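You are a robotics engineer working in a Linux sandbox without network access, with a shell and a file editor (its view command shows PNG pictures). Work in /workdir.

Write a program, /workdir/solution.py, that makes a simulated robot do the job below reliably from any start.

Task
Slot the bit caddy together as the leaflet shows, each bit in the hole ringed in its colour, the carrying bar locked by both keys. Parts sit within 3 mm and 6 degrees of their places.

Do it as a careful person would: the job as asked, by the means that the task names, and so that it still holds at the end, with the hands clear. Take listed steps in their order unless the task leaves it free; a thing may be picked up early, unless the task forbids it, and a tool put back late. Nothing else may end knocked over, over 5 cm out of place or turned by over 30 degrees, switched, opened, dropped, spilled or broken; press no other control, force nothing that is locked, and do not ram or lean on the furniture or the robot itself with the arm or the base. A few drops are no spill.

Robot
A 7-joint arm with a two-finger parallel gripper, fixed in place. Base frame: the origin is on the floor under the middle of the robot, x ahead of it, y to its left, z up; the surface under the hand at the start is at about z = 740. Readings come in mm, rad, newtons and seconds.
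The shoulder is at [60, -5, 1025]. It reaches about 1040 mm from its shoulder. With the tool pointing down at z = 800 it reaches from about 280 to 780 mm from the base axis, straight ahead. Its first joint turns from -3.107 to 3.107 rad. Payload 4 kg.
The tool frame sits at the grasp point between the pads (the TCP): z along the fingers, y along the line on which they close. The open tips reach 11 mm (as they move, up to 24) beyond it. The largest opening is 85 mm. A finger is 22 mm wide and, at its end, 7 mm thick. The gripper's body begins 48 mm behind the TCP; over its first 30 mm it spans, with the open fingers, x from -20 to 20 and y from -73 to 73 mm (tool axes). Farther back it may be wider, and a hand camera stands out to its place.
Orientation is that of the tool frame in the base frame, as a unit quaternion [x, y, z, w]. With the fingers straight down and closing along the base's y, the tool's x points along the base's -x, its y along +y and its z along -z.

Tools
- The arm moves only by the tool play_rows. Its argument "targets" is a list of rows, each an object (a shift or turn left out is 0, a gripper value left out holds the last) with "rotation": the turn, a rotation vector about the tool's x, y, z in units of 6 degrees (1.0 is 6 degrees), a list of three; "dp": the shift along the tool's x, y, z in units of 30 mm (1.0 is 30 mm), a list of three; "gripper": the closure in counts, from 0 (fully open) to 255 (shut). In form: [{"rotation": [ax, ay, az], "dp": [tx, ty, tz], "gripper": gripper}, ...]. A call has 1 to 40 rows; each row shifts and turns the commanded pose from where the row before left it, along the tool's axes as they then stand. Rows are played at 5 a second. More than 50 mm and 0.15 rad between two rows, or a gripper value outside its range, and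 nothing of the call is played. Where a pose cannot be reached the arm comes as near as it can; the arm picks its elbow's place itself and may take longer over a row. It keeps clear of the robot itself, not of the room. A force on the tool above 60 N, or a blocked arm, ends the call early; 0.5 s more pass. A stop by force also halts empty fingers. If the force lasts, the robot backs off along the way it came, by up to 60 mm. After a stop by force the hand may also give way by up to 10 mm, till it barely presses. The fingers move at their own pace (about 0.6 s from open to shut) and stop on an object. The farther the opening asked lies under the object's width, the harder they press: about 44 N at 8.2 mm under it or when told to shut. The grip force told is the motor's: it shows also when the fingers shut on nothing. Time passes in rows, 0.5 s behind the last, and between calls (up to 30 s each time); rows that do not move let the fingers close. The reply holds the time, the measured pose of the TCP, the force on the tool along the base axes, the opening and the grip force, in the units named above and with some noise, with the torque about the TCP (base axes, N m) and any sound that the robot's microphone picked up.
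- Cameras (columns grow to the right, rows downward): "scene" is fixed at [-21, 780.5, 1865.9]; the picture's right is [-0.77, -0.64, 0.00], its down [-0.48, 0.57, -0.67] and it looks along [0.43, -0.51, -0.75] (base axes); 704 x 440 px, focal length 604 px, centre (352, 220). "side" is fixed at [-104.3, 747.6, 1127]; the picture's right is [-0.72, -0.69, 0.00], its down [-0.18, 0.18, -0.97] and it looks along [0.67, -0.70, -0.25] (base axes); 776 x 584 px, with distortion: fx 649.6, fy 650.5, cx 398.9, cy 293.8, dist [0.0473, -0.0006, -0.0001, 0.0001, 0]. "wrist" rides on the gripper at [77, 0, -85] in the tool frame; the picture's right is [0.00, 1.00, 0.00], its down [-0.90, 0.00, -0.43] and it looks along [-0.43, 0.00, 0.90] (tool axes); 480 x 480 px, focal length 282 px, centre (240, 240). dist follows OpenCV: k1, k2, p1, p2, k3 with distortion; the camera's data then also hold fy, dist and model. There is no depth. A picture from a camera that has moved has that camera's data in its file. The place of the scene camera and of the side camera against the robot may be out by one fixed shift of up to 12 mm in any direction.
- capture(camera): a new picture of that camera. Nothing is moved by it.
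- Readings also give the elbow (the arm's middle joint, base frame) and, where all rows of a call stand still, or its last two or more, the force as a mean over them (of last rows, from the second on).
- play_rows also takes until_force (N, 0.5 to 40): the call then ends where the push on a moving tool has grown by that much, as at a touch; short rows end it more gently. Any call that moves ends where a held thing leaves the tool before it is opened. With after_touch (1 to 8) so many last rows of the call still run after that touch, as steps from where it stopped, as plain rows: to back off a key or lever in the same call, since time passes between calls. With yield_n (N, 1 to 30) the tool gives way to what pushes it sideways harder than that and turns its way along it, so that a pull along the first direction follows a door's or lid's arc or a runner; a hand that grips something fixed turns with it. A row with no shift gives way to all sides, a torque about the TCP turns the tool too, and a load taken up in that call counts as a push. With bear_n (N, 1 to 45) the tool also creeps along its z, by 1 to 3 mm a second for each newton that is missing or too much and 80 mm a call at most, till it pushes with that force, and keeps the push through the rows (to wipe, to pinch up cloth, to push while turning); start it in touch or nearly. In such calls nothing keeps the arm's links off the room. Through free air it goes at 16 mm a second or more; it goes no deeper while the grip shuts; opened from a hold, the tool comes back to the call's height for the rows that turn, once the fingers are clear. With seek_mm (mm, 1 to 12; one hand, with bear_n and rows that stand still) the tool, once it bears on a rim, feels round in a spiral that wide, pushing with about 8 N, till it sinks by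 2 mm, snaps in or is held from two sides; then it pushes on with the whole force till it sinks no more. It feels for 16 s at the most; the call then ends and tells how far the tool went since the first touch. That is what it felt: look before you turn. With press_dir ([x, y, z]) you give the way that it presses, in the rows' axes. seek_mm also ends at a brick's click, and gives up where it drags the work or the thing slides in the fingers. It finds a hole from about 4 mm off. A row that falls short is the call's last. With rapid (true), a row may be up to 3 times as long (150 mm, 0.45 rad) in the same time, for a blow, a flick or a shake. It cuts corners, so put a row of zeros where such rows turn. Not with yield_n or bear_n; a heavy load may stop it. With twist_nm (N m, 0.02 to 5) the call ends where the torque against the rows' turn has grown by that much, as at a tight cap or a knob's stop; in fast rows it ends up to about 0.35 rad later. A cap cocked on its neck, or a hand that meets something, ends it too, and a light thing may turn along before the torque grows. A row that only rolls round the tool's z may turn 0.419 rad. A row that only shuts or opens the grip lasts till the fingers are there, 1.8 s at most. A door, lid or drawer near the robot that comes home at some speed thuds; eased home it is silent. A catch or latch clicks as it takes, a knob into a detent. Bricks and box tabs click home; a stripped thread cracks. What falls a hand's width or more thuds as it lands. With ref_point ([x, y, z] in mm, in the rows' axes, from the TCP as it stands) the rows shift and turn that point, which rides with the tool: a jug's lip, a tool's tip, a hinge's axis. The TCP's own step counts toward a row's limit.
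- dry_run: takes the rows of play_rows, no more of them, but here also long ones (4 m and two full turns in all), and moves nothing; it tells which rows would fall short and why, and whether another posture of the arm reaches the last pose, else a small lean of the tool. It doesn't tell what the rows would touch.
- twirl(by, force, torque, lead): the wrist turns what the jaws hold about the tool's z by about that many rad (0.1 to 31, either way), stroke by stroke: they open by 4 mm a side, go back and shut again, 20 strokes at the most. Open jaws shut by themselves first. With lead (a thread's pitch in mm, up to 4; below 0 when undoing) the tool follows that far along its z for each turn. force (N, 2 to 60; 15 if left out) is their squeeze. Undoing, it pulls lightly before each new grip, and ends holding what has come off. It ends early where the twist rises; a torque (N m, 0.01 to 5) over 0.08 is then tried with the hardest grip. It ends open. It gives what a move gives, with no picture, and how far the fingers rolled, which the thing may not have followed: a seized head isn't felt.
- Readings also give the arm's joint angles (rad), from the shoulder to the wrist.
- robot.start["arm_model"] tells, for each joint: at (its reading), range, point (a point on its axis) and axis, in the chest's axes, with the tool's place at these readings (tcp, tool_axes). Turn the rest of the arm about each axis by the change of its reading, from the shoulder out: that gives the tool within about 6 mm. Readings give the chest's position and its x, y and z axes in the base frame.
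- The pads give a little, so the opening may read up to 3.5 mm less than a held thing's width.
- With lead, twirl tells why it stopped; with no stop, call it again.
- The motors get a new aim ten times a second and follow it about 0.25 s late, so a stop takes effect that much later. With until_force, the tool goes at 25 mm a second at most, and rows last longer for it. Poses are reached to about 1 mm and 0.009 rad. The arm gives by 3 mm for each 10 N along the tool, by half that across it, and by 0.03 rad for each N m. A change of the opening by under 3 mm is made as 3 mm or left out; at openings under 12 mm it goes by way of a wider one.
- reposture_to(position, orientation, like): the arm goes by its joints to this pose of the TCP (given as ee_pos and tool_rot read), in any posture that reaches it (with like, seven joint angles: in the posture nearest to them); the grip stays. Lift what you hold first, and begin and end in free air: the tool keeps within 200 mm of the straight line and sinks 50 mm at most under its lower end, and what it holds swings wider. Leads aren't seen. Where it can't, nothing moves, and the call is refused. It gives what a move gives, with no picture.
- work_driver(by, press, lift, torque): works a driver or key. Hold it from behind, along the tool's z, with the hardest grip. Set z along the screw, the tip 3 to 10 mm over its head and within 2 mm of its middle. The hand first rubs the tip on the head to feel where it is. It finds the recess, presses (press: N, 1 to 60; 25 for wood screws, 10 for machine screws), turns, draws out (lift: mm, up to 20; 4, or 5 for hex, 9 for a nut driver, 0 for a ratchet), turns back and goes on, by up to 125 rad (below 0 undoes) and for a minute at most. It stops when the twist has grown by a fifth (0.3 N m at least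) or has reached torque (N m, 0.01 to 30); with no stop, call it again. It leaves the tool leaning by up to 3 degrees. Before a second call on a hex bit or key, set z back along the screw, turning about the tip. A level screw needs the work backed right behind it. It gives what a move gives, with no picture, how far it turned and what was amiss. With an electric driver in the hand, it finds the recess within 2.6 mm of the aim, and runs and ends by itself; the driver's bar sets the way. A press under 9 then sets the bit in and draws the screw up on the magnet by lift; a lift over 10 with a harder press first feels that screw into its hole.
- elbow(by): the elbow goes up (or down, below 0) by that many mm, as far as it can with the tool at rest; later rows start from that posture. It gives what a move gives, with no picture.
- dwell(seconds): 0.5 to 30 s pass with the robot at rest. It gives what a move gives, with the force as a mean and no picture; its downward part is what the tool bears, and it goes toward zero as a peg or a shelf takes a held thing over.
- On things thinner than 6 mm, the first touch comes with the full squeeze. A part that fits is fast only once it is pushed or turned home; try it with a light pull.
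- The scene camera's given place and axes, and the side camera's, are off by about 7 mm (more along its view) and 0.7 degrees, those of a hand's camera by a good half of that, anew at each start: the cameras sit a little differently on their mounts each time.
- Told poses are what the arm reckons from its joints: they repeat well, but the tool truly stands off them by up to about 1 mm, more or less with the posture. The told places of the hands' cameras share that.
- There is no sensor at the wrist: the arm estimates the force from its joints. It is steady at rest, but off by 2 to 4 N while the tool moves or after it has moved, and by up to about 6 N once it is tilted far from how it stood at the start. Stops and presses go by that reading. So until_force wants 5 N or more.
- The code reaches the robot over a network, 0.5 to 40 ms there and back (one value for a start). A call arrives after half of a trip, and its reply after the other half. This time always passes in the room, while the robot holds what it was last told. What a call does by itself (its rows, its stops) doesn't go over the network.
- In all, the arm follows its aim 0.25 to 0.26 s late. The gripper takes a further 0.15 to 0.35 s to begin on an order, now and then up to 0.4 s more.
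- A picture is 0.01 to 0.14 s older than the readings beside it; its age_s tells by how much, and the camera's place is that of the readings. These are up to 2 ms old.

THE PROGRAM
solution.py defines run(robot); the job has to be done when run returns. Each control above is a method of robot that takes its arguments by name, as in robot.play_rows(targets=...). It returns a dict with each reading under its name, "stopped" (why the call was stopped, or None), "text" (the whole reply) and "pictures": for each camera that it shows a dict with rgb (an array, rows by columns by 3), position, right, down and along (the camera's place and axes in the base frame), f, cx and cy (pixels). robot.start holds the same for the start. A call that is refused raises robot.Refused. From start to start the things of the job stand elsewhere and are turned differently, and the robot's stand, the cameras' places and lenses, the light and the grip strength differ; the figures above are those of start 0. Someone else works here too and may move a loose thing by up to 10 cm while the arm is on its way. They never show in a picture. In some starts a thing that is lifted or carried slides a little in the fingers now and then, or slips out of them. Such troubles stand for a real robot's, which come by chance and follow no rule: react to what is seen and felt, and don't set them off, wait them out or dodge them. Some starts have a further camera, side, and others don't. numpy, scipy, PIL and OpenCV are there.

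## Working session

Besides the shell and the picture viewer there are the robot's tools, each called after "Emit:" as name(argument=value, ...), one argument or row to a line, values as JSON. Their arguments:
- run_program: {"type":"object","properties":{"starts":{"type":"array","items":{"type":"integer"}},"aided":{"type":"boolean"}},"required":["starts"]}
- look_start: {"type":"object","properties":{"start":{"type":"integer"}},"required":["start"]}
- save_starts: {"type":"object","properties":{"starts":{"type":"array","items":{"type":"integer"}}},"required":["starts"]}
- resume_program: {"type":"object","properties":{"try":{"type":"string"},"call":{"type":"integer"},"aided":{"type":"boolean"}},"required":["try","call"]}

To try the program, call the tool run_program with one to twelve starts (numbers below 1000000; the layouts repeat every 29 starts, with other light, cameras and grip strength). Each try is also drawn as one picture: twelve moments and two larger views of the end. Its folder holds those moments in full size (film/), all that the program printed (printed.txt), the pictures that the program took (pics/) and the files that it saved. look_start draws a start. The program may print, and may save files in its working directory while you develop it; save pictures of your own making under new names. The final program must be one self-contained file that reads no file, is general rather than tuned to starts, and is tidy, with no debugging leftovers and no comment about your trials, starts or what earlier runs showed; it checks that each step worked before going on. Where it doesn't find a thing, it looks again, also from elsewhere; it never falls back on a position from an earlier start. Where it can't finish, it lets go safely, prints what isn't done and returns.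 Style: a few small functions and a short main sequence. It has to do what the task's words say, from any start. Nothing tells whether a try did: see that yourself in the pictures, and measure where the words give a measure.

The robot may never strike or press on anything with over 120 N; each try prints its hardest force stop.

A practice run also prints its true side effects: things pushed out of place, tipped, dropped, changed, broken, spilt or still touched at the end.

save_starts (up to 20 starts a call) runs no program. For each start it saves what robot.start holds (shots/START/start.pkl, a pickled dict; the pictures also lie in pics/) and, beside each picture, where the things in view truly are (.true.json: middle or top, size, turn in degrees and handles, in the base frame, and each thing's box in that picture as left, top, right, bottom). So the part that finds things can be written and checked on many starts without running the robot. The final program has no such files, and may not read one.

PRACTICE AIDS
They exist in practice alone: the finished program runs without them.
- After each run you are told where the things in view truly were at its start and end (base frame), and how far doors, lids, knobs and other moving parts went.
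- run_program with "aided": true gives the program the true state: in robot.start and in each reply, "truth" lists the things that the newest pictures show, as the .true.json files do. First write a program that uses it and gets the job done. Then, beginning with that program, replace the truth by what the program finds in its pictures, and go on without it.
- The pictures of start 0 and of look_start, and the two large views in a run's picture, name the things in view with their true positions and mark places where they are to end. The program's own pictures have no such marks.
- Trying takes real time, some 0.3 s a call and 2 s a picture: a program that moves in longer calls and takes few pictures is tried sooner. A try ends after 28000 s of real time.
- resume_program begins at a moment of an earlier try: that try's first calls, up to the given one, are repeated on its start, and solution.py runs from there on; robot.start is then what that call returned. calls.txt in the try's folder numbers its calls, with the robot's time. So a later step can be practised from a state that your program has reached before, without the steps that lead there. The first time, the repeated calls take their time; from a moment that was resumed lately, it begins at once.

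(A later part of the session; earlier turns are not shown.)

```bash
cd /workdir && ls && wc -l src/*.py && cat build.sh
```

```text
__pycache__
build.sh
dev
pics
runs
shots
solution.py
src
start0
tab.py
  163 src/00_geometry.py
  117 src/10_kit.py
   68 src/15_parts.py
  291 src/20_view.py
  115 src/30_arm.py
   99 src/35_plan.py
  412 src/40_job.py
 1265 total
#!/bin/bash
cd /workdir
if [ "$1" = final ]; then cat src/*.py > solution.py; else cat src/*.py dev/hooks.py ${1:+dev/$1.py} > solution.py; fi
cat src/*.py > dev/core.py
python -m py_compile solution.py && wc -l solution.py
```

```bash
cd /workdir && cat src/00_geometry.py src/10_kit.py src/15_parts.py
```

```text
"""Slots the bit caddy together as the leaflet shows.

Poses are 4x4 matrices in the base plate's frame (mm): origin in the middle of its top,
u (x) across it towards the leaflet, v (y) along it towards the green and white rings, z up.
"""
from collections import namedtuple
from functools import cached_property, lru_cache
from heapq import heappop, heappush
from itertools import count, product

import cv2
import numpy as np
from numpy.linalg import inv, norm
from scipy.ndimage import map_coordinates
from scipy.spatial import ConvexHull
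from scipy.spatial.transform import Rotation


class Trouble(Exception):
    """A step did not work."""


# ---------------------------------------------------------------- geometry

UP = np.array([0., 0., 1.])


def pose(shift=(0, 0, 0), turn=(0, 0, 0)):
    """A pose from a shift and a rotation vector in degrees."""
    T = np.eye(4)
    T[:3, :3] = cv2.Rodrigues(np.radians(np.array(turn, float)))[0]
    T[:3, 3] = shift
    return T


def poses(shifts, turns):
    T = np.tile(np.eye(4), (len(turns), 1, 1))
    T[:, :3, :3], T[:, :3, 3] = Rotation.from_rotvec(turns, degrees=True).as_matrix(), shifts
    return T


def at(u=0, v=0, z=0, yaw=0):
    return pose((u, v, z), (0, 0, yaw))


def moved(T, shift):
    return pose(shift) @ T


def backed(hand, distance):
    return hand @ pose(-distance * UP)


def apply(T, points):
    """Points carried by a pose, or by each of a stack of poses."""
    return points @ np.swapaxes(T[..., :3, :3], -1, -2) + (T[:3, 3] if T.ndim == 2 else T[:, None, :3, 3])


def turn_of(T):
    return Rotation.from_matrix(T[:3, :3]).as_rotvec(degrees=True)


def unit(a):
    return a / np.maximum(norm(a, axis=-1, keepdims=True), 1e-9)


def swing(a, b):
    """The shortest turn that takes direction a to direction b."""
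    return unit(np.cross(a, b)) * np.degrees(np.arccos(np.clip(b @ a, -1, 1)))[..., None]


def upright(T):
    return T @ pose(turn=swing(UP, T[2, :3]))


def hand_at(place, heading=0, lean=0):
    """The hand with its camera towards the heading, leaning so that the camera is uppermost."""
    return at(*place, heading) @ pose(turn=(0, -lean, 0)) @ np.diag([1., -1., -1., 1.])


def box(x, y, z):
    return np.array(list(product(x, y, z)), float)


def ring(radius, z=0, centre=(0, 0), n=12):
    a = np.arange(n) * 2 * np.pi / n
    return np.c_[centre[0] + radius * np.cos(a), centre[1] + radius * np.sin(a), z + 0 * a]


def rectangle(half_x, half_y, z=0, centre=(0, 0)):
    return box((-half_x, half_x), (-half_y, half_y), (z,))[[0, 1, 3, 2]] + (*centre, 0)


def rod(radius, z0, z1):
    return np.vstack([ring(radius, z0), ring(radius, z1)])


def loop(corners):
    """The sides of a polygon, as pairs of points."""
    return list(zip(corners, np.roll(corners, -1, axis=0)))


def along(lines, step):
    """Points spread over some lines, and the line's direction at each."""
    points, ways = [np.zeros((0, 3))], [np.zeros((0, 3))]
    for a, b in lines:
        n = max(1, round(norm(b - a) / step))
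        points.append(a + np.outer((np.arange(n) + .5) / n, b - a))
        ways.append(np.tile(unit(b - a), (n, 1)))
    return np.vstack(points), np.vstack(ways)


class Shape:
    """Convex solids, which hide and collide, and the edges that show in a picture."""

    def __init__(self, solids, lines=(), step=4):
        self.corners = np.vstack(solids)
        self.middle = self.corners.mean(0)
        self.planes, struts = [], []
        for solid in solids:
            hull = ConvexHull(solid)
            self.planes.append(np.unique(hull.equations.round(4), axis=0))
            struts += {tuple(sorted(map(tuple, side))) for face in solid[hull.simplices] for side in loop(face)}
        points = np.vstack([self.corners, along(np.array(struts), 7)[0]])
        self.skin = points[np.unique((points / 5).round(), axis=0, return_index=True)[1]]
        self.lines = along(lines, step)

    def edges(self, eye):
        return self.lines

    def distance(self, points):
        return np.min([(points @ p[:, :3].T + p[:, 3]).max(-1) for p in self.planes], axis=0)

    def hides(self, points, eye, margin):
        hidden = np.zeros(len(points), bool)
        lens = 1 - 30 / norm(eye - points, axis=1)
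        for p in self.planes:
            outside = points @ p[:, :3].T + p[:, 3] - margin
            rate = (eye - points) @ p[:, :3].T + 1e-9
            enter = np.where(rate < 0, -outside / rate, 0).max(1)
            leave = np.where(rate > 0, -outside / rate, 1).min(1)
            hidden |= np.maximum(enter, 0) < np.minimum(leave, lens)
        return hidden


class Thing:
    def __init__(self, name, shape, place=None):
        self.name, self.shape, self.pose = name, shape, place

    @property
    def middle(self):
        return apply(self.pose, self.shape.middle)

    @property
    def stands(self):
        return self.pose[2, 2] > .995

    def distance(self, points):
        return self.shape.distance(apply(inv(self.pose), points))

    def hides(self, points, eye, margin):
        back = inv(self.pose)
        return self.shape.hides(apply(back, points), apply(back, eye), margin)


# ---------------------------------------------------------------- the kit and the hand

MAT, TABLE, MAT_SIZE = -24, -36, np.array([158, 460])
WINDOW = 91     # the height of the bar's underside in the gables
SHANK, CONE, HEAD, BIT_LENGTH = 4, 66, 73, 87     # a bit's shank radius, and heights over its foot
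# In the leaflet's order: head radius, ring on the plate, paint.
BITS = {
    'black': (17.5, (28, -84), (.25, .27, .31)),
    'purple': (15, (28, -28), (.53, .36, .82)),
    'blue': (13, (28, 28), (.27, .44, .86)),
    'green': (11, (28, 84), (.23, .53, .35)),
    'red': (10, (-28, -84), (.72, .31, .33)),
    'orange': (9, (-28, -28), (.97, .55, .33)),
    'yellow': (7.5, (-28, 28), (.92, .80, .33)),
    'white': (6, (-28, 84), (.88, .93, 1.02)),
}
RING_RADIUS = 16.8
# Like the paints, against the colour of the plate.
BACKDROPS = {'mat': (.41, .51, .49), 'shaded mat': (.22, .27, .26), 'bench': (.79, .68, .54),
             'block': (.88, .72, .48), 'dark wood': (.62, .46, .39), 'plate': (1, 1, 1)}


def notch(x, z, bottom):
    """A notch's outline at x, in an edge at height z that is walked with the board on the left."""
    side = 1 if bottom > z else -1
    lip = z + 1.5 * side
    return [(x - 6.25 * side, z), (x - 4.75 * side, lip), (x - 4.75 * side, bottom),
            (x + 4.75 * side, bottom), (x + 4.75 * side, lip), (x + 6.25 * side, z)]


def board(half, solids, holes=(), step=3):
    """A 9 mm board from the right half of its outline (x, z), walked from the bottom up."""
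    half = [p for p in half if p[0] > 0]
    outline = half + [(-x, z) for x, z in reversed(half)]
    lines = []
    for corners in (outline, *holes):
        front, back = (np.array([(x, y, z) for x, z in corners], float) for y in (-4.5, 4.5))
        lines += loop(front) + loop(back) + [(a, b) for a, b in zip(front, back)]
    return Shape([np.array([(s * x, y, z) for x, z in solid for s in (-1, 1) for y in (-4.5, 4.5)])
                  for solid in solids], lines, step)


TENON = [(30, 0), (30, 20)]
NECK = [(39, 60), (25, 134), (14, 148)]
GABLE = board(TENON + [(75, 20), (75, 60)] + notch(56, 60, 40) + NECK, [TENON, [(75, 20), (75, 60)], NECK],
              [[(-10.4, 110.5), (10.4, 110.5), (10.4, 129.5), (-10.4, 129.5)]])
TENONED_RAIL = board(TENON + [(106.5, 20), (106.5, 60)] + notch(56, 60, 40) + notch(0, 60, 40),
                     [TENON, [(106.5, 20), (106.5, 60)]])
SIDE_RAIL = board(notch(112, 0, 20) + [(135, 0), (135, 40)] + notch(56, 40, 20) + notch(0, 40, 20),
                  [[(135, 0), (135, 40)]])
DIVIDER = board(notch(0, 0, 20) + notch(56, 0, 20) + [(75, 0), (75, 40)], [[(75, 0), (75, 40)]])
KEY_STEM, KEY_HEAD = [(4, 0), (4, 28.5)], [(13, 28.5), (13, 40.5), (10, 43.5)]
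KEY = board(KEY_STEM + KEY_HEAD, [KEY_STEM, KEY_HEAD], step=2)
BAR = Shape([box((-145, 145), (-10, 10), (0, 18))],
            loop(rectangle(145, 10, 18)) + loop(rectangle(145, 10, 0))
            + [side for x in (-122, 122) for side in loop(rectangle(5, 4.35, 18, (x, 0)))])
PLATE = Shape([box((-75, 75), (-135, 135), (MAT, 0))],
              [side for name, bit in BITS.items() if name != 'white'
               for side in loop(ring(RING_RADIUS, 0, bit[1], 32))]
              + loop(rectangle(75, 135)) + loop(rectangle(4.75, 30.25))
              + [side for v in (-112, 112) for side in loop(rectangle(30.25, 4.75, 0, (0, v)))], 6)
BLOCK_HOLES = box((-35, 35), (-93, -31, 31, 93), (0,))
BLOCK = Shape([box((-55, 55), (-120, 120), (0, 24))],
              loop(rectangle(55, 120, 24)) + [side for hole in BLOCK_HOLES for side in loop(ring(4.6, 24, hole, 16))], 6)
BENCH = Shape([box((-185, 330), (-800, 500), (-80, TABLE)),
               box((-160, 158), (-460, 460), (-80, MAT)),
               box((330, 400), (-800, 500), (-80, 800)),
               np.array([(u, v, z) for u, z in ((165, TABLE), (270, 255), (330, 255), (330, TABLE))
                         for v in (-212, 212)], float),
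               box((-91, 91), (-148, 148), (MAT, -12))])
KEY_HOLDER = Shape([box((-17, 17), (-54, 54), (0, 16))])


class BitShape(Shape):
    """A boring bit along z, its foot at the origin: shank, cone and head."""

    def __init__(self, radius):
        self.radius, self.neck = radius, .45 * radius + 2.5
        self.pieces = [(SHANK, 0, SHANK, CONE), (SHANK + .5, CONE, self.neck, HEAD),
                       (radius, HEAD, radius, BIT_LENGTH)]
        super().__init__([np.vstack([ring(r0, z0), ring(r1, z1)]) for r0, z0, r1, z1 in self.pieces])

    def edges(self, eye):
        lines = loop(ring(SHANK, 0, n=16)) + loop(ring(self.radius, HEAD, n=32))
        lines += loop(ring(self.radius, BIT_LENGTH, n=32))
        for r0, z0, r1, z1 in self.pieces:
            spread = np.arccos(min(r0 / (norm(eye[:2]) + 1e-9), 1))
            for a in np.arctan2(eye[1], eye[0]) + np.array([-spread, spread]):
                lines.append([np.array([r * np.cos(a), r * np.sin(a), z]) for r, z in ((r0, z0), (r1, z1))])
        return along(lines, 2.5)


@lru_cache(None)
def hand_shape(opening):
    """The gripper with its linkage at this opening, its cameras and the wrist, in the tool's frame."""
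    def link(half_x, *joints, pad=6):
        return np.array([(x, y + dy, z + dz) for x in (-half_x, half_x) for y, z in joints
                         for dy, dz, _ in ring(pad, n=6)])
    face = opening / 2
    angle = np.arccos((face - 5.7) / 57.5)
    inner = np.array([face + 7.5, -77.5 + 57.5 * np.sin(angle)])
    outer, tip = inner + (18, -6.5), inner[1] + 44.5
    knuckle = (30.6, -83.5) + 31.7 * np.array([np.cos(angle - .99), np.sin(angle - .99)])
    finger = [np.vstack([box((-11, 11), (face, face + 7), (tip,)),
                         box((-11, 11), (face, face + 12), (tip - 8, tip - 38))]),
              link(13.5, inner, outer), link(13.5, outer, knuckle + (6, -10)),
              link(13.5, knuckle, (30.6, -83.5)), link(19.5, inner, (13.2, -77.5))]
    palm = np.vstack([box((-18, 18), (-20, 20), (-64,)), box((-28, 28), (-43, 43), (-88, -104))])
    return Shape(finger + [f * (1, -1, 1) for f in finger]
                 + [palm, rod(40, -260, -102), rod(50, -350, -260), box((64, 102), (-14, 14), (-118, -86)),
                    box((-62, -35), (-16, 16), (-122, -84)), box((30, 70), (-47, 47), (-168, -142))])


def reach_of_tips(opening):
    return hand_shape(opening).corners[:, 2].max()


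# ---------------------------------------------------------------- the parts, their grips and their seats

# The hand's pose in the part's frame, its opening before it shuts, the width held, and how awkward it is.
Grip = namedtuple('Grip', 'hand opening width cost')
# A part's pose, the way it goes in, how far before that pose it meets an opening, how awkward it is,
# and the turn with which it comes down.
Seat = namedtuple('Seat', 'pose way depth cost twist', defaults=(-UP, 20, 0, 0))


class Part(Thing):
    """A part with its ways to be held, its goal on the plate and the turns about z that leave it alike."""

    def __init__(self, name, shape, grips, seats, spins=(0, 180)):
        super().__init__(name, shape)
        self.grips, self.seats, self.spins = grips, seats, spins
        self.lost, self.home, self.laid = True, False, 0


def grip_at(place, width, heading=0, lean=0, cost=0):
    """A grip from above with the lowest corner of the fingertips at this place."""
    hand = backed(hand_at(place, heading, lean), reach_of_tips(round(width)))
    return Grip(moved(hand, 11 * abs(hand[2, 0]) * UP), width + 12, width, cost)


def board_part(name, shape, height, goal, twist=0):
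    grips = [grip_at((x, 0, height + higher), 9, 0, lean, abs(x) / 20 + abs(lean - 5) / 12 + higher / 4)
             for x in ((0,) if shape is GABLE else (0, -14, -21, -28, 14, 21, 28))
             for lean in range(-30, 41, 10) for higher in (0, 6)]
    return Part(name, shape, grips, [Seat(goal, twist=twist)])


def bit_part(name):
    radius, place = BITS[name][:2]
    grips = [Grip(backed(hand_at((0, 0, 80), 0, lean), reach_of_tips(round(2 * radius)) - beyond),
                  2 * radius + 12, 2 * radius, abs(lean) / 10 + (18 - beyond) / 5)
             for lean in range(-30, 41, 10) for beyond in (18, 8)]
    return Part(name, BitShape(radius), grips, [Seat(at(*place, -20))], range(0, 360, 15))


def side_grips(bit):
    """Grips on a bit that does not stand: across its head or shank, or on the rim of its head's two faces."""
    radius, grips = bit.shape.radius, []
    for height, width, cost in ((80, 2 * radius, 0), (52, 8, 1), (38, 8, 1.5), (20, 8, 3)):
        for lean, side, beyond in product(range(45, 136, 15), (1, -1), (10, 6, 3.5, 1, -1.5)):
            sin, cos = np.sin(np.radians(lean)), np.cos(np.radians(lean))
            if beyond * sin + 11 * abs(cos) > 3.3:
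                hand = hand_at((0, 0, height - 8 * cos * (beyond < 3)), 0, side * lean)
                grips.append(Grip(backed(hand, reach_of_tips(round(width)) - beyond), width + 8, width,
                                  cost + abs(lean - 60) / 30 + (10 - beyond) ** 2 / 20))
    for heading, offset in product((90, -90), (0, 5, -5)):
        hand = hand_at((0, offset, bit.shape.neck + .6 + reach_of_tips(14)), heading)
        grips.append(Grip(pose(80 * UP, (0, 90, 0)) @ hand, 22, 14, 7))
    return grips


def kit_parts():
    """The loose parts in the leaflet's order."""
    parts = [board_part('gable', GABLE, 100, at(0, v, -20)) for v in (-112, 112)]
    parts += [board_part('tenoned rail', TENONED_RAIL, 28, at(0, 0, -20, 90), 25)]
    parts += [board_part('side rail', SIDE_RAIL, 17, at(u, 0, 0, 90)) for u in (-56, 56)]
    parts += [board_part('divider', DIVIDER, 17, at(0, v, 0)) for v in (-56, 0, 56)]
    parts += [bit_part(name) for name in BITS]
    parts += [Part('bar', BAR, [grip_at((-135, 0, -5), 20, 180, lean, abs(lean) / 5) for lean in (0, -15)],
                   [Seat(at(0, 0, WINDOW, 90), np.array([0., side, 0]), 261.5, 2 - 2 * side) for side in (1, -1)])]
    grips = [grip_at((0, 8, 23), 26, 90, lean, abs(lean) / 5) for lean in (0, -15, -30)]
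    return parts + [Part('key', KEY, grips, [Seat(at(0, v, WINDOW - 11), -UP, 28.5)]) for v in (122, -122)]
```

```bash
cd /workdir && cat src/20_view.py
```

```text
# ---------------------------------------------------------------- pictures

EDGE = .03      # the change of tone in one pixel that makes half an edge
MIX = np.array([[1.5, 0, .3], [-1.5, -1, .3], [0, 1, .3]])


def tones_of(rgb):
    """Red against green, blue against green, and brightness, as logarithms."""
    return np.log(rgb) @ MIX


class View:
    """A picture of the wrist camera, with the pose and opening of the hand that took it."""

    def __init__(self, picture, hand, opening):
        self.rgb = picture['rgb'].astype('f4') + 10
        self.tones, self.maps = tones_of(self.rgb).astype('f4'), {}
        self.focal, self.middle = picture['f'], np.array([picture['cx'], picture['cy']]) - .5
        left, _, right = np.linalg.svd(np.array([picture[k] for k in ('right', 'down', 'along')]).T)
        self.told = pose(picture['position'])
        self.told[:3, :3] = left @ right
        self.camera = self.told
        self.hand = Thing('hand', hand_shape(round(opening)), hand)

    @property
    def eye(self):
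        return self.camera[:3, 3]

    def pixels(self, points):
        q = (points - self.eye) @ self.camera[:3, :3]
        return q[..., :2] / np.maximum(q[..., 2:], 1) * self.focal + self.middle

    def colours(self, pixels):
        return np.stack([map_coordinates(self.rgb[..., c], [pixels[..., 1], pixels[..., 0]], order=1, mode='nearest')
                         for c in range(3)], -1)

    def shows(self, points, others=()):
        seen = (abs(self.pixels(points) - self.middle) < self.middle - 8).all(-1)
        for other in (self.hand, *others):
            seen &= ~other.hides(points, self.eye, 1 if other is self.hand else -.3)
        return seen

    def visible(self, thing, others=()):
        """The visible edge points of a thing and the edges' directions, in its own frame."""
        eye = apply(inv(thing.pose), self.eye)
        points, ways = thing.shape.edges(eye)
        seen = ~thing.shape.hides(points, eye, -.3)
        seen &= self.shows(apply(thing.pose, points), [other for other in others if other is not thing])
        return points[seen], ways[seen]

    def outline(self, thing, others=()):
        """The visible edge points of a thing, in its own frame, and their normals in the picture."""
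        points, ways = self.visible(thing, others)
        step = self.pixels(apply(thing.pose, points + .1 * ways)) - self.pixels(apply(thing.pose, points))
        return points, unit(step[:, ::-1] * (1, -1))

    @cached_property
    def clear(self):
        """Where the hand is not in the picture."""
        cells = np.moveaxis(np.mgrid[2:480:4, 2:480:4][::-1], 0, -1).reshape(-1, 2)
        far = apply(self.camera, 300 * np.c_[(cells - self.middle) / self.focal, np.ones(len(cells))])
        return np.kron(self.shows(far).reshape(120, 120), np.ones((4, 4), 'f4'))

    def sample(self, image, pixels, *layer):
        x, y = np.moveaxis(pixels.round().astype(int).clip(0, 479), -1, 0)
        return image[(*layer, y, x)]

    @cached_property
    def ridges(self):
        """For eight directions, thin lines from 0 to 1 where the colour changes that way."""
        tones = cv2.GaussianBlur(self.tones, (0, 0), .8)
        dx, dy = (cv2.Sobel(tones, -1, *d, scale=1 / 8) for d in ((1, 0), (0, 1)))
        layers = []
        for a in np.arange(8) * np.pi / 8:
            across = norm(dx * np.cos(a) + dy * np.sin(a), axis=-1)
            strength = (across - 1.2 * norm(dy * np.cos(a) - dx * np.sin(a), axis=-1)).clip(0)
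            step = np.rint([np.sin(a), np.cos(a)]).astype(int)
            peak = (across >= np.roll(across, step, (0, 1))) & (across >= np.roll(across, -step, (0, 1)))
            layers.append((peak * strength ** 2 / (strength ** 2 + EDGE ** 2)).astype('f4'))
        return layers

    def edginess(self, points, ways, blur):
        """How much edge the picture has, within blur pixels, at these points and in these directions."""
        if blur not in self.maps:
            self.maps[blur] = np.array([cv2.GaussianBlur(cv2.dilate(layer, np.ones((int(2 * blur) | 1,) * 2)),
                                                         (0, 0), .7 * blur) for layer in self.ridges]) * self.clear
        pixels = self.pixels(points)
        step = self.pixels(points + ways) - pixels
        return self.sample(self.maps[blur], pixels, np.rint(np.arctan2(-step[..., 0], step[..., 1]) * 8 / np.pi)
                           .astype(int) % 8)

    def match(self, pixels, normals, reach):
        """The best edge within reach along each normal, and whether there is one."""
        offsets = np.arange(-reach - .75, reach + .76, .25)
        profile = self.colours(pixels[:, None] + offsets[:, None] * normals[:, None])
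        profile = profile / profile.mean(1, keepdims=True) @ MIX
        slope, offsets = norm(profile[:, 4:] - profile[:, :-4], axis=-1), offsets[2:-2]
        peak = np.pad((slope[:, 1:-1] >= slope[:, 2:]) & (slope[:, 1:-1] >= slope[:, :-2]), ((0, 0), (1, 1)))
        merit = peak * slope ** 2 / (slope ** 2 + 4 * EDGE ** 2) * np.exp(-.5 * (offsets / reach) ** 2)
        best = merit.argmax(1)
        top = slope[np.arange(len(best)), best]
        weight = (slope - .7 * top[:, None]).clip(0, .3 * top[:, None]) * (abs(offsets - offsets[best, None]) < 1.1)
        offset = weight @ offsets / (weight.sum(1) + 1e-9)
        return pixels + offset[:, None] * normals, (merit.max(1, initial=0) > 0) & (top > .8 * EDGE)


def adjust(views, thing, others, put, spread, reaches, guess=0):
    """Fits a thing's edges to the pictures; put(x) sets the poses from the unknowns x, which
    have this spread around zero. Returns the share of the edge points that lie on an edge."""
    spread = np.array(spread, float)
    x = np.zeros(len(spread)) + guess
    for reach in reaches:
        put(x * spread)
        marks = []
        for view in views:
            points, normals = view.outline(thing, others)
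            marks.append((view, points, normals, *view.match(view.pixels(apply(thing.pose, points)), normals, reach)))
        strong = np.concatenate([mark[-1] for mark in marks])

        def misses(x):
            put(x * spread)
            return np.concatenate([((view.pixels(apply(thing.pose, points)) - found) * normals).sum(1)
                                   for view, points, normals, found, _ in marks])

        miss = misses(x)
        slopes = np.array([(misses(x + 1e-3 * e) - miss) / 1e-3 for e in np.eye(len(x))]).T
        step = np.zeros(len(x))
        for scale in np.geomspace(reach, .2 * reach, 6):
            weight = strong / (1 + ((miss + slopes @ step) / scale) ** 2) / (.5 * reach) ** 2
            step = np.linalg.solve((slopes.T * weight) @ slopes + np.eye(len(x)), -(slopes.T * weight) @ miss - x)
        x = x + step
    return np.sum(strong & (abs(misses(x)) < .8)) / max(len(strong), 20)


def likeness(views, thing, others, places, blur):
    """For each of some poses near a thing's own, the share of its edges that the pictures show."""
    total, count = np.zeros(len(places)), 0
    for view in views:
        points, ways = view.visible(thing, others)
        thin = slice(None, None, 1 + len(points) // 150)
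        a, b = apply(places, points[thin]), apply(places, (points + ways)[thin])
        total += view.edginess(a, b - a, blur).sum(1)
        count += a.shape[1]
    return total / max(count, 20)


def fit(views, thing, others, spread, frame=None):
    """Refines a thing's pose; spread holds the shifts (mm) and turns (degrees) to expect in the frame,
    which is its own middle if left out. Returns the share of its edges that the pictures show."""
    frame = thing.pose @ pose(thing.shape.middle) if frame is None else frame
    back, spread, random = inv(frame) @ thing.pose, np.array(spread, float), np.random.default_rng(0)
    crowd = random.normal(size=(500, 6))
    for blur in (2.5, 2.5, 1.2, 1.2, 1.2):
        places = frame @ poses(*np.hsplit(crowd * spread, 2)) @ back
        merit = likeness(views, thing, others, places, blur) - .003 * (crowd ** 2 @ (spread > 0))
        elite = crowd[np.argsort(-merit)[:15]]
        crowd = np.vstack([elite, elite[random.integers(15, size=400)]
                           + .6 * (elite.std(0) + .03) * random.normal(size=(400, 6))])

    def put(x):
        thing.pose = frame @ pose(x[:3], x[3:]) @ back
    return adjust(views, thing, others, put, spread, (2, 1.5, 1.5), elite[0])


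def paint_share(view, white, names):
    """For each pixel, how surely it shows one of these paints or backdrops."""
    tones = cv2.GaussianBlur(view.tones, (0, 0), .8) - white
    paints = {key: bit[2] for key, bit in BITS.items()} | BACKDROPS
    odds = {}
    for key, paint in paints.items():
        tone = tones_of(np.array(paint))
        width = np.r_[[.1 + .22 * norm(tone[:2])] * 2, .4]
        odds[key] = np.exp(-.5 * (((tones - tone) / width) ** 2).sum(-1))
    return (sum(odds[name] for name in names) / (sum(odds.values()) + .02) * view.clear).astype('f4')


def pooled(views, images, points):
    """The mean of one image for each view at some points, over the views that show them."""
    pixels = [view.pixels(points) for view in views]
    total = sum(view.sample(image * view.clear, p) for view, image, p in zip(views, images, pixels))
    return total / (sum(view.sample(view.clear, p) for view, p in zip(views, pixels)) + 1.5)


def peaks(points, score, spacing, n):
    """The indices of the n best points that lie apart."""
    score, best = score.copy(), []
    while len(best) < n and score.max(initial=0) > 0:
        best.append(score.argmax())
        score[norm(points - points[best[-1]], axis=1) < spacing] = 0
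    return best


def best_fit(views, thing, others, guesses, spread, enough=np.inf):
    """Fits a thing from each guess (weight, pose) and keeps the best; returns its weighted support."""
    found = [(0, thing.pose)]
    for weight, thing.pose in guesses:
        found.append((weight * fit(views, thing, others, spread), thing.pose))
        if found[-1][0] > enough:
            break
    support, thing.pose = max(found, key=lambda f: f[0])
    return support


def spot_wood(views, white, thing, others):
    """Looks all over the mat for a wooden thing that stands on it, by the edges and colour of its top."""
    brim, foot = min(thing.shape.corners[:, 2].max(), 60), MAT + 10 * (thing.shape is BAR)
    grid = np.moveaxis(np.mgrid[-170:171:2, -480:481:2], 0, -1)
    plane = np.dstack([grid, np.full(grid.shape[:2], foot + brim)])
    woods = ['dark wood'] if thing.shape in (BAR, KEY) else ['plate', 'bench', 'block', 'dark wood', 'white']
    colour = cv2.dilate(pooled(views, [paint_share(view, white, woods) for view in views], plane), np.ones((5, 5)))
    for other in others:
        if other.shape is not BENCH:
            colour *= other.distance(plane * (1, 1, 0) + other.middle[2] * UP) > 5
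    weight = colour.clip(0, .4) / (sum(view.sample(view.clear, view.pixels(plane)) for view in views) + 1.5)
    maps = [(weight * sum(view.edginess(plane, at(yaw=k * 22.5)[:3, 0], 1.2) for view in views)).astype('f4')
            for k in range(8)]
    points, ways = (a[thing.shape.lines[0][:, 2] == brim] for a in thing.shape.lines)
    scores = []
    for yaw in range(0, 180, 2):
        cells = np.rint(apply(at(yaw=yaw), points)[:, :2] / 2).astype(int)
        layers = np.rint((np.degrees(np.arctan2(ways[:, 1], ways[:, 0])) + yaw) / 22.5).astype(int) % 8
        scores.append(sum(np.roll(maps[k], -cell, (0, 1)) for k, cell in zip(layers, cells)).ravel())
    places, score, yaws = grid.reshape(-1, 2), np.max(scores, 0), 2 * np.argmax(scores, 0)
    guesses = [((score[i] / score.max()) ** .3, at(*places[i], foot, yaws[i])) for i in peaks(places, score, 12, 8)]
    return best_fit(views, thing, others, guesses, (1.5, 1.5, .4, 0, 0, .7))


def shank_ways(views, head, others):
    """Directions from a bit's foot to its head that show a shank and rest it on something, best first."""
    n = np.arange(6000) + .5
    up, round_ = 1 - 1.5 * n / len(n), n * np.pi * (3 - 5 ** .5)
    ways = np.c_[np.sqrt(1 - up ** 2) * np.cos(round_), np.sqrt(1 - up ** 2) * np.sin(round_), up]
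    spine = head - np.arange(16, 77, 4)[:, None] * ways[:, None]
    gap = np.min([other.distance(spine) for other in others], axis=0).min(1) - SHANK
    ways, spine = ways[abs(gap) < 5], spine[abs(gap) < 5]
    total = np.zeros(len(ways))
    for view in views:
        side = SHANK * unit(np.cross(ways[:, None], view.eye - spine))
        total += np.sqrt(np.prod([view.edginess(spine + s, ways[:, None], 2.5) for s in (side, -side)], 0)).mean(1)
    best = []
    for way in ways[np.argsort(-total)]:
        if len(best) < 3 and all(way @ other < .97 for other in best):
            best.append(way)
    return best


def spot_bit(views, white, bit, others, points, holes=()):
    """Looks for a bit that has its head at one of the points or stands in one of the holes."""
    blobs, middle = [], (HEAD + BIT_LENGTH) / 2 * UP
    for view in views:
        size = bit.shape.radius * view.focal / norm(view.eye - points, axis=1).min()
        share = paint_share(view, white, [bit.name])
        blobs.append(cv2.GaussianBlur(share, (0, 0), .5 * size) - cv2.GaussianBlur(share, (0, 0), 2 * size))
    guesses = [(1.2 * min(1, 5 * pooled(views, blobs, hole + middle)), pose(hole)) for hole in holes]
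    paint = pooled(views, blobs, points)
    points, paint = points[paint > .04], paint[paint > .04]
    paint *= np.min([other.distance(points) for other in others], axis=0) > 4
    for i in peaks(points, paint, 40, 3):
        guesses += [(min(1, 4 * paint[i]), pose(points[i], swing(UP, way)) @ pose(-middle))
                    for way in [UP] * bool(points[i, 2] > 30) + shank_ways(views, points[i], others)]
    return best_fit(views, bit, others, [guess for guess in guesses if guess[0] > .4], (2, 2, 2, 2.5, 2.5, 0))


def spot_plate(picture, height):
    """The likeness of the best match to the plate's rings in any camera's picture, and its base pose."""
    cell = 4.
    x, y = np.meshgrid(np.arange(-200, 1000, cell), np.arange(-900, 900, cell))
    axes = np.array([picture[k] for k in ('right', 'down', 'along')]).T
    q = (np.dstack([x, y, 0 * x + height]) - picture['position']) @ axes
    pixels = (q[..., :2] / np.maximum(q[..., 2:], 1) * picture['f'] + (picture['cx'], picture['cy'])).astype('f4')
    top = cv2.remap(picture['rgb'], pixels[..., 0], pixels[..., 1], cv2.INTER_LINEAR).astype('f4')
    top = np.log(cv2.GaussianBlur(top, (0, 0), .8) + 8)
    a, b = np.meshgrid(*[np.arange(-30, 31) * cell] * 2)
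    best = (-1, None)
    for yaw in range(0, 360, 5):
        patch = apply(at(yaw=-yaw), np.dstack([a, b, 0 * a]))[..., :2]
        inside = (abs(patch) < (62, 104)).all(-1).astype('f4')
        pattern = np.zeros(a.shape + (3,), 'f4')
        for _, centre, paint in BITS.values():
            pattern[norm(patch - centre, axis=-1) < RING_RADIUS] = np.log(paint)
        pattern = (pattern - pattern[inside > 0].mean(0)) * inside[..., None]
        overlap = sum(cv2.filter2D(top[..., c], -1, pattern[..., c]) for c in range(3)) / norm(pattern)
        scatter = (cv2.filter2D((top ** 2).sum(-1), -1, inside)
                   - (cv2.filter2D(top, -1, inside) ** 2).sum(-1) / inside.sum())
        score = overlap / np.sqrt(scatter.clip(0) + 20)
        i = np.unravel_index(score.argmax(), score.shape)
        if score[i] > best[0]:
            best = (score[i], at(x[i], y[i], height, yaw))
    return best
```

```bash
cd /workdir && cat src/30_arm.py src/35_plan.py
```

```text
# ---------------------------------------------------------------- the arm

SHOULDER, HAND_LENGTH, STRETCH = np.array([60., -5., 1025.]), 309, 727
CAMERA = np.array([76.9, 0., -84.6])


class Arm:
    """The robot, moved and read in the plate's frame."""

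    def __init__(self, robot):
        self.robot = robot
        self.base = np.eye(4)      # the robot's base
        self.mount = np.eye(4)     # the wrist camera against its told pose
        self.offsets = []          # that pose against the hand's readings, in the base frame
        self.read(robot.start)
        self.aim = self.pose       # the commanded pose

    def read(self, reply):
        hand = pose(reply['ee_pos'], Rotation.from_quat(reply['tool_rot']).as_rotvec(degrees=True))
        self.pose, self.width, self.reply = self.base @ hand, reply['width'], reply

    def rebase(self, origin):
        """From now on, poses count from this origin."""
        self.base, self.pose, self.aim = (inv(origin) @ T for T in (self.base, self.pose, self.aim))

    def overreach(self, hand):
        return norm(apply(hand, -HAND_LENGTH * UP) - apply(self.base, SHOULDER)) - STRETCH

    def drawn_in(self, hand):
        """The pose, shifted towards the robot as far as it takes to reach it."""
        while self.overreach(hand) > 1:
            inward = apply(self.base, SHOULDER) - apply(hand, -HAND_LENGTH * UP)
            hand = moved(hand, 2 * unit(inward * (1, 1, 0)))
        return hand

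    def split(self, hand):
        """A pose as place, lean, heading and the heading's bearing from the shoulder; the last joint
        keeps in range while the heading stays within half a turn of that bearing."""
        lean = swing(-UP, hand[:3, 2])
        level = pose(turn=-lean) @ hand
        out = hand[:3, 3] - apply(self.base, SHOULDER)
        bearing, heading = np.degrees(np.arctan2([out[1], level[1, 0]], [out[0], level[0, 0]]))
        return np.r_[hand[:3, 3], lean[:2], bearing + (heading - bearing + 180) % 360 - 180, bearing]

    def strain(self, hand):
        """How awkward a pose is for the arm."""
        reach, (*_, heading, bearing) = self.overreach(hand), self.split(hand)
        if not -450 < reach < 0:
            return np.inf
        return (max(reach + 45, 0) / 25) ** 2 + (max(-350 - reach, 0) / 50) ** 2 + (abs(heading - bearing) / 125) ** 6

    def between(self, start, end, step):
        """Poses on the straight way."""
        a, b = self.split(start)[:6], self.split(end)[:6]
        n = int(np.ceil(max(norm((b - a)[:3]) / step, norm((b - a)[3:]) / min(7, step), 1)))
        return [pose(s[:3], (*s[3:5], 0)) @ hand_at((0, 0, 0), s[5]) for s in np.linspace(a, b, n + 1)[1:]]

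    def play(self, way, opening=None, **options):
        """Plays one row for each pose; tells whether all were played without a stop."""
        for i in range(0, len(way), 40):
            chain = [self.aim] + way[i:i + 40]
            rows = [{'dp': list(T[:3, 3] / 30), 'rotation': list(turn_of(T) / 6)}
                    for T in (inv(a) @ b for a, b in zip(chain, chain[1:]))]
            if opening is not None:
                rows[0]['gripper'] = int(np.clip(round((85.3 - opening) * 3), 0, 255))
            self.read(self.robot.play_rows(targets=rows, **options))
            self.aim = chain[-1]
            if self.reply['stopped'] or norm((self.pose - self.aim)[:3, 3]) > 8:
                self.aim = self.stop_on(chain)
                return False
        return True

    def stop_on(self, chain):
        """The commanded pose after an early end: on the rows' line, as far as the hand got."""
        stops = []
        for a, b in zip(chain, chain[1:]):
            line, step = (b - a)[:3, 3], inv(a) @ b
            share = np.clip((self.pose - a)[:3, 3] @ line / (line @ line + 1e-9), 0, 1)
            stops.append(a @ pose(share * step[:3, 3], share * turn_of(step)))
        stop = min(stops, key=lambda T: norm((T - self.pose)[:3, 3]) + norm(turn_of(inv(T) @ self.pose)))
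        return stop if norm((stop - self.pose)[:3, 3]) < 4 else self.pose

    def go(self, *goals, step=42, **options):
        """Moves through the goals in straight lines, pausing at each corner."""
        way = []
        for goal in goals:
            way += way[-1:] + self.between(way[-1] if way else self.aim, goal, step)
        return self.play([self.drawn_in(T) for T in way], **options)

    def grip(self, opening):
        self.play([self.aim] * 2, opening)

    def unwind(self):
        """Rolls the hand to the middle of its last joint's range."""
        roll = np.degrees(self.reply['joint angles'][6])
        self.play([self.aim @ at(yaw=a) for a in np.linspace(0, roll, 10)], opening=85)

    def trim(self):
        """In free air, lets the commanded pose follow a lasting offset of the measured one."""
        error = inv(self.aim) @ self.pose
        self.aim = self.aim @ pose(.3 * error[:3, 3], .3 * turn_of(error))

    def look(self):
        view = View(self.robot.capture(camera='wrist')['pictures']['wrist'], self.pose, self.width)
        self.offsets.append(view.eye - apply(inv(self.base) @ self.pose, CAMERA))
        view.told = self.base @ moved(view.told, -np.mean(self.offsets, axis=0))
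        view.camera = view.told @ self.mount
        return view


def eye_at(place, heading=0, lean=25):
    """The hand's pose that puts its camera at this place; at a lean of 25 it looks straight down."""
    return hand_at(place, heading, lean) @ pose(-CAMERA)


# ---------------------------------------------------------------- planning

HOVER = 45      # how far the open hand stands back from a grip
LEAD = 20       # how far a part stands back from an opening while it is aimed
Plan = namedtuple('Plan', 'cost grip spin seat')


def clearance(things, hands, opening, load=None):
    """The least gap between the things and the hand at these poses, with the points of a load in it."""
    points = hand_shape(round(opening)).skin
    points = apply(np.array(hands), points if load is None else np.vstack([points, load])).reshape(-1, 3)
    gap, low, high = 99, points.min(0) - 15, points.max(0) + 15
    for thing in things:
        corners = apply(thing.pose, thing.shape.corners)
        least, most = corners.min(0), corners.max(0)
        if (least < high).all() and (most > low).all():
            near = ((points > least - 15) & (points < most + 15)).all(1)
            gap = min(gap, thing.distance(points[near]).min(initial=99))
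    return gap


def crowding(arm, things, grip, hand, seat):
    """How awkward it is to come to a pose with the open hand and to leave it with the part, or the reverse."""
    hover, drawn = backed(hand, HOVER), moved(hand, -(seat.depth + 5) * seat.way)
    gap = clearance(things, [hand], grip.width)
    if gap > .8:
        gap = min(gap, clearance(things, [hand, backed(hand, 20), hover, moved(hover, 50 * UP)], grip.opening),
                  clearance(things, [drawn, moved(drawn, 40 * UP)], grip.width))
    return max(arm.strain(T) for T in (hand, hover, drawn)) + (6 / gap ** 1.5 if gap > .8 else np.inf)


def tilt_cost(hand):
    return 12 * hand[2, 1] ** 2 + (1 + hand[2, 2]) ** 2 if hand[2, 2] < -.2 else np.inf


def lying_seats(arm, things, bit, block):
    """Free places on the mat around the block to lay a bit down on, turned so that it is easy to stand up
    from there and cannot roll far towards the bench's edge."""
    radius = bit.shape.radius
    lying = pose((0, 0, radius), (0, 90 - np.degrees((radius - SHANK) / HEAD), 0)) @ pose(-HEAD * UP)
    grip, seats = Grip(backed(hand_at((0, 0, 80), 0, 60), 21), 2 * radius + 24, 2 * radius, 0), []
    for u, v, yaw in product(range(-165, 166, 15), range(-140, 141, 20), range(0, 360, 30)):
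        place = block.pose @ at(u, v, 0, yaw) @ lying
        body = apply(place, bit.shape.corners)
        room = min(*(MAT_SIZE - abs(body[:, :2]).max(0)),
                   *(thing.distance(body + 20 * UP * (thing.shape is BENCH)).min() for thing in things))
        if room > 12:
            risk = max(-60 - place[0, 3], 0) / 40
            seats.append(Seat(place, -UP, 0, 5 + 5 * bit.laid + 60 / room + risk + arm.strain(place @ grip.hand)))
    seats = [seat._replace(cost=seat.cost + crowding(arm, things, grip, seat.pose @ grip.hand, seat))
             for seat in sorted(seats, key=lambda seat: seat.cost)[:150]]
    return sorted(seats, key=lambda seat: seat.cost)[:16]


def blindness(things, hand, seat):
    """The cost of a hand's pose from which its camera cannot watch a part go into its seat."""
    marks = seat.pose[:3, 3] - np.outer((seat.depth + 1, seat.depth + 15), seat.way)
    eye = apply(hand, CAMERA) - (seat.depth + LEAD) * seat.way
    return 2 * np.any([thing.hides(marks, eye, 1) for thing in things if thing.shape is not BENCH], axis=0).mean()


def best_plan(arm, things, part, grips, seats):
    """The easiest way to take a part to one of the seats."""
    order, queue = count(), []

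    def offer(cost, *stage):
        if cost < 50:
            heappush(queue, (cost, next(order), stage))

    @lru_cache(None)
    def best_seat(i):
        best = (np.inf, None)
        for seat, spin in product(seats, part.spins):
            seat = seat._replace(pose=seat.pose @ at(yaw=spin))
            hand = seat.pose @ grips[i].hand
            cost = seat.cost + tilt_cost(hand)
            if cost + arm.strain(hand) < best[0] and seat.way @ (hand - seat.pose)[:3, 3] < 50:
                cost += crowding(arm, things, grips[i], hand, seat)
                if cost < best[0] and part.name in BITS and seat.depth:
                    cost += blindness(things, hand, seat)
                best = min(best, (cost, seat), key=lambda b: b[0])
        return best

    for (i, grip), spin in product(enumerate(grips), part.spins):
        hand = part.pose @ at(yaw=spin) @ grip.hand
        if hand[2, 2] < -.6:
            cost = grip.cost + tilt_cost(hand)
            offer(cost + arm.strain(hand), i, spin, cost, hand)
    while queue:
        total, _, (i, spin, cost, hand) = heappop(queue)
        if hand is not None:
            offer(cost + crowding(arm, things, grips[i], hand, Seat(part.pose)), i, spin, cost, None)
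        elif cost is not None:
            offer(total + best_seat(i)[0], i, spin, None, None)
        else:
            return Plan(total, grips[i], spin, best_seat(i)[1])
    return Plan(np.inf, None, None, None)
```

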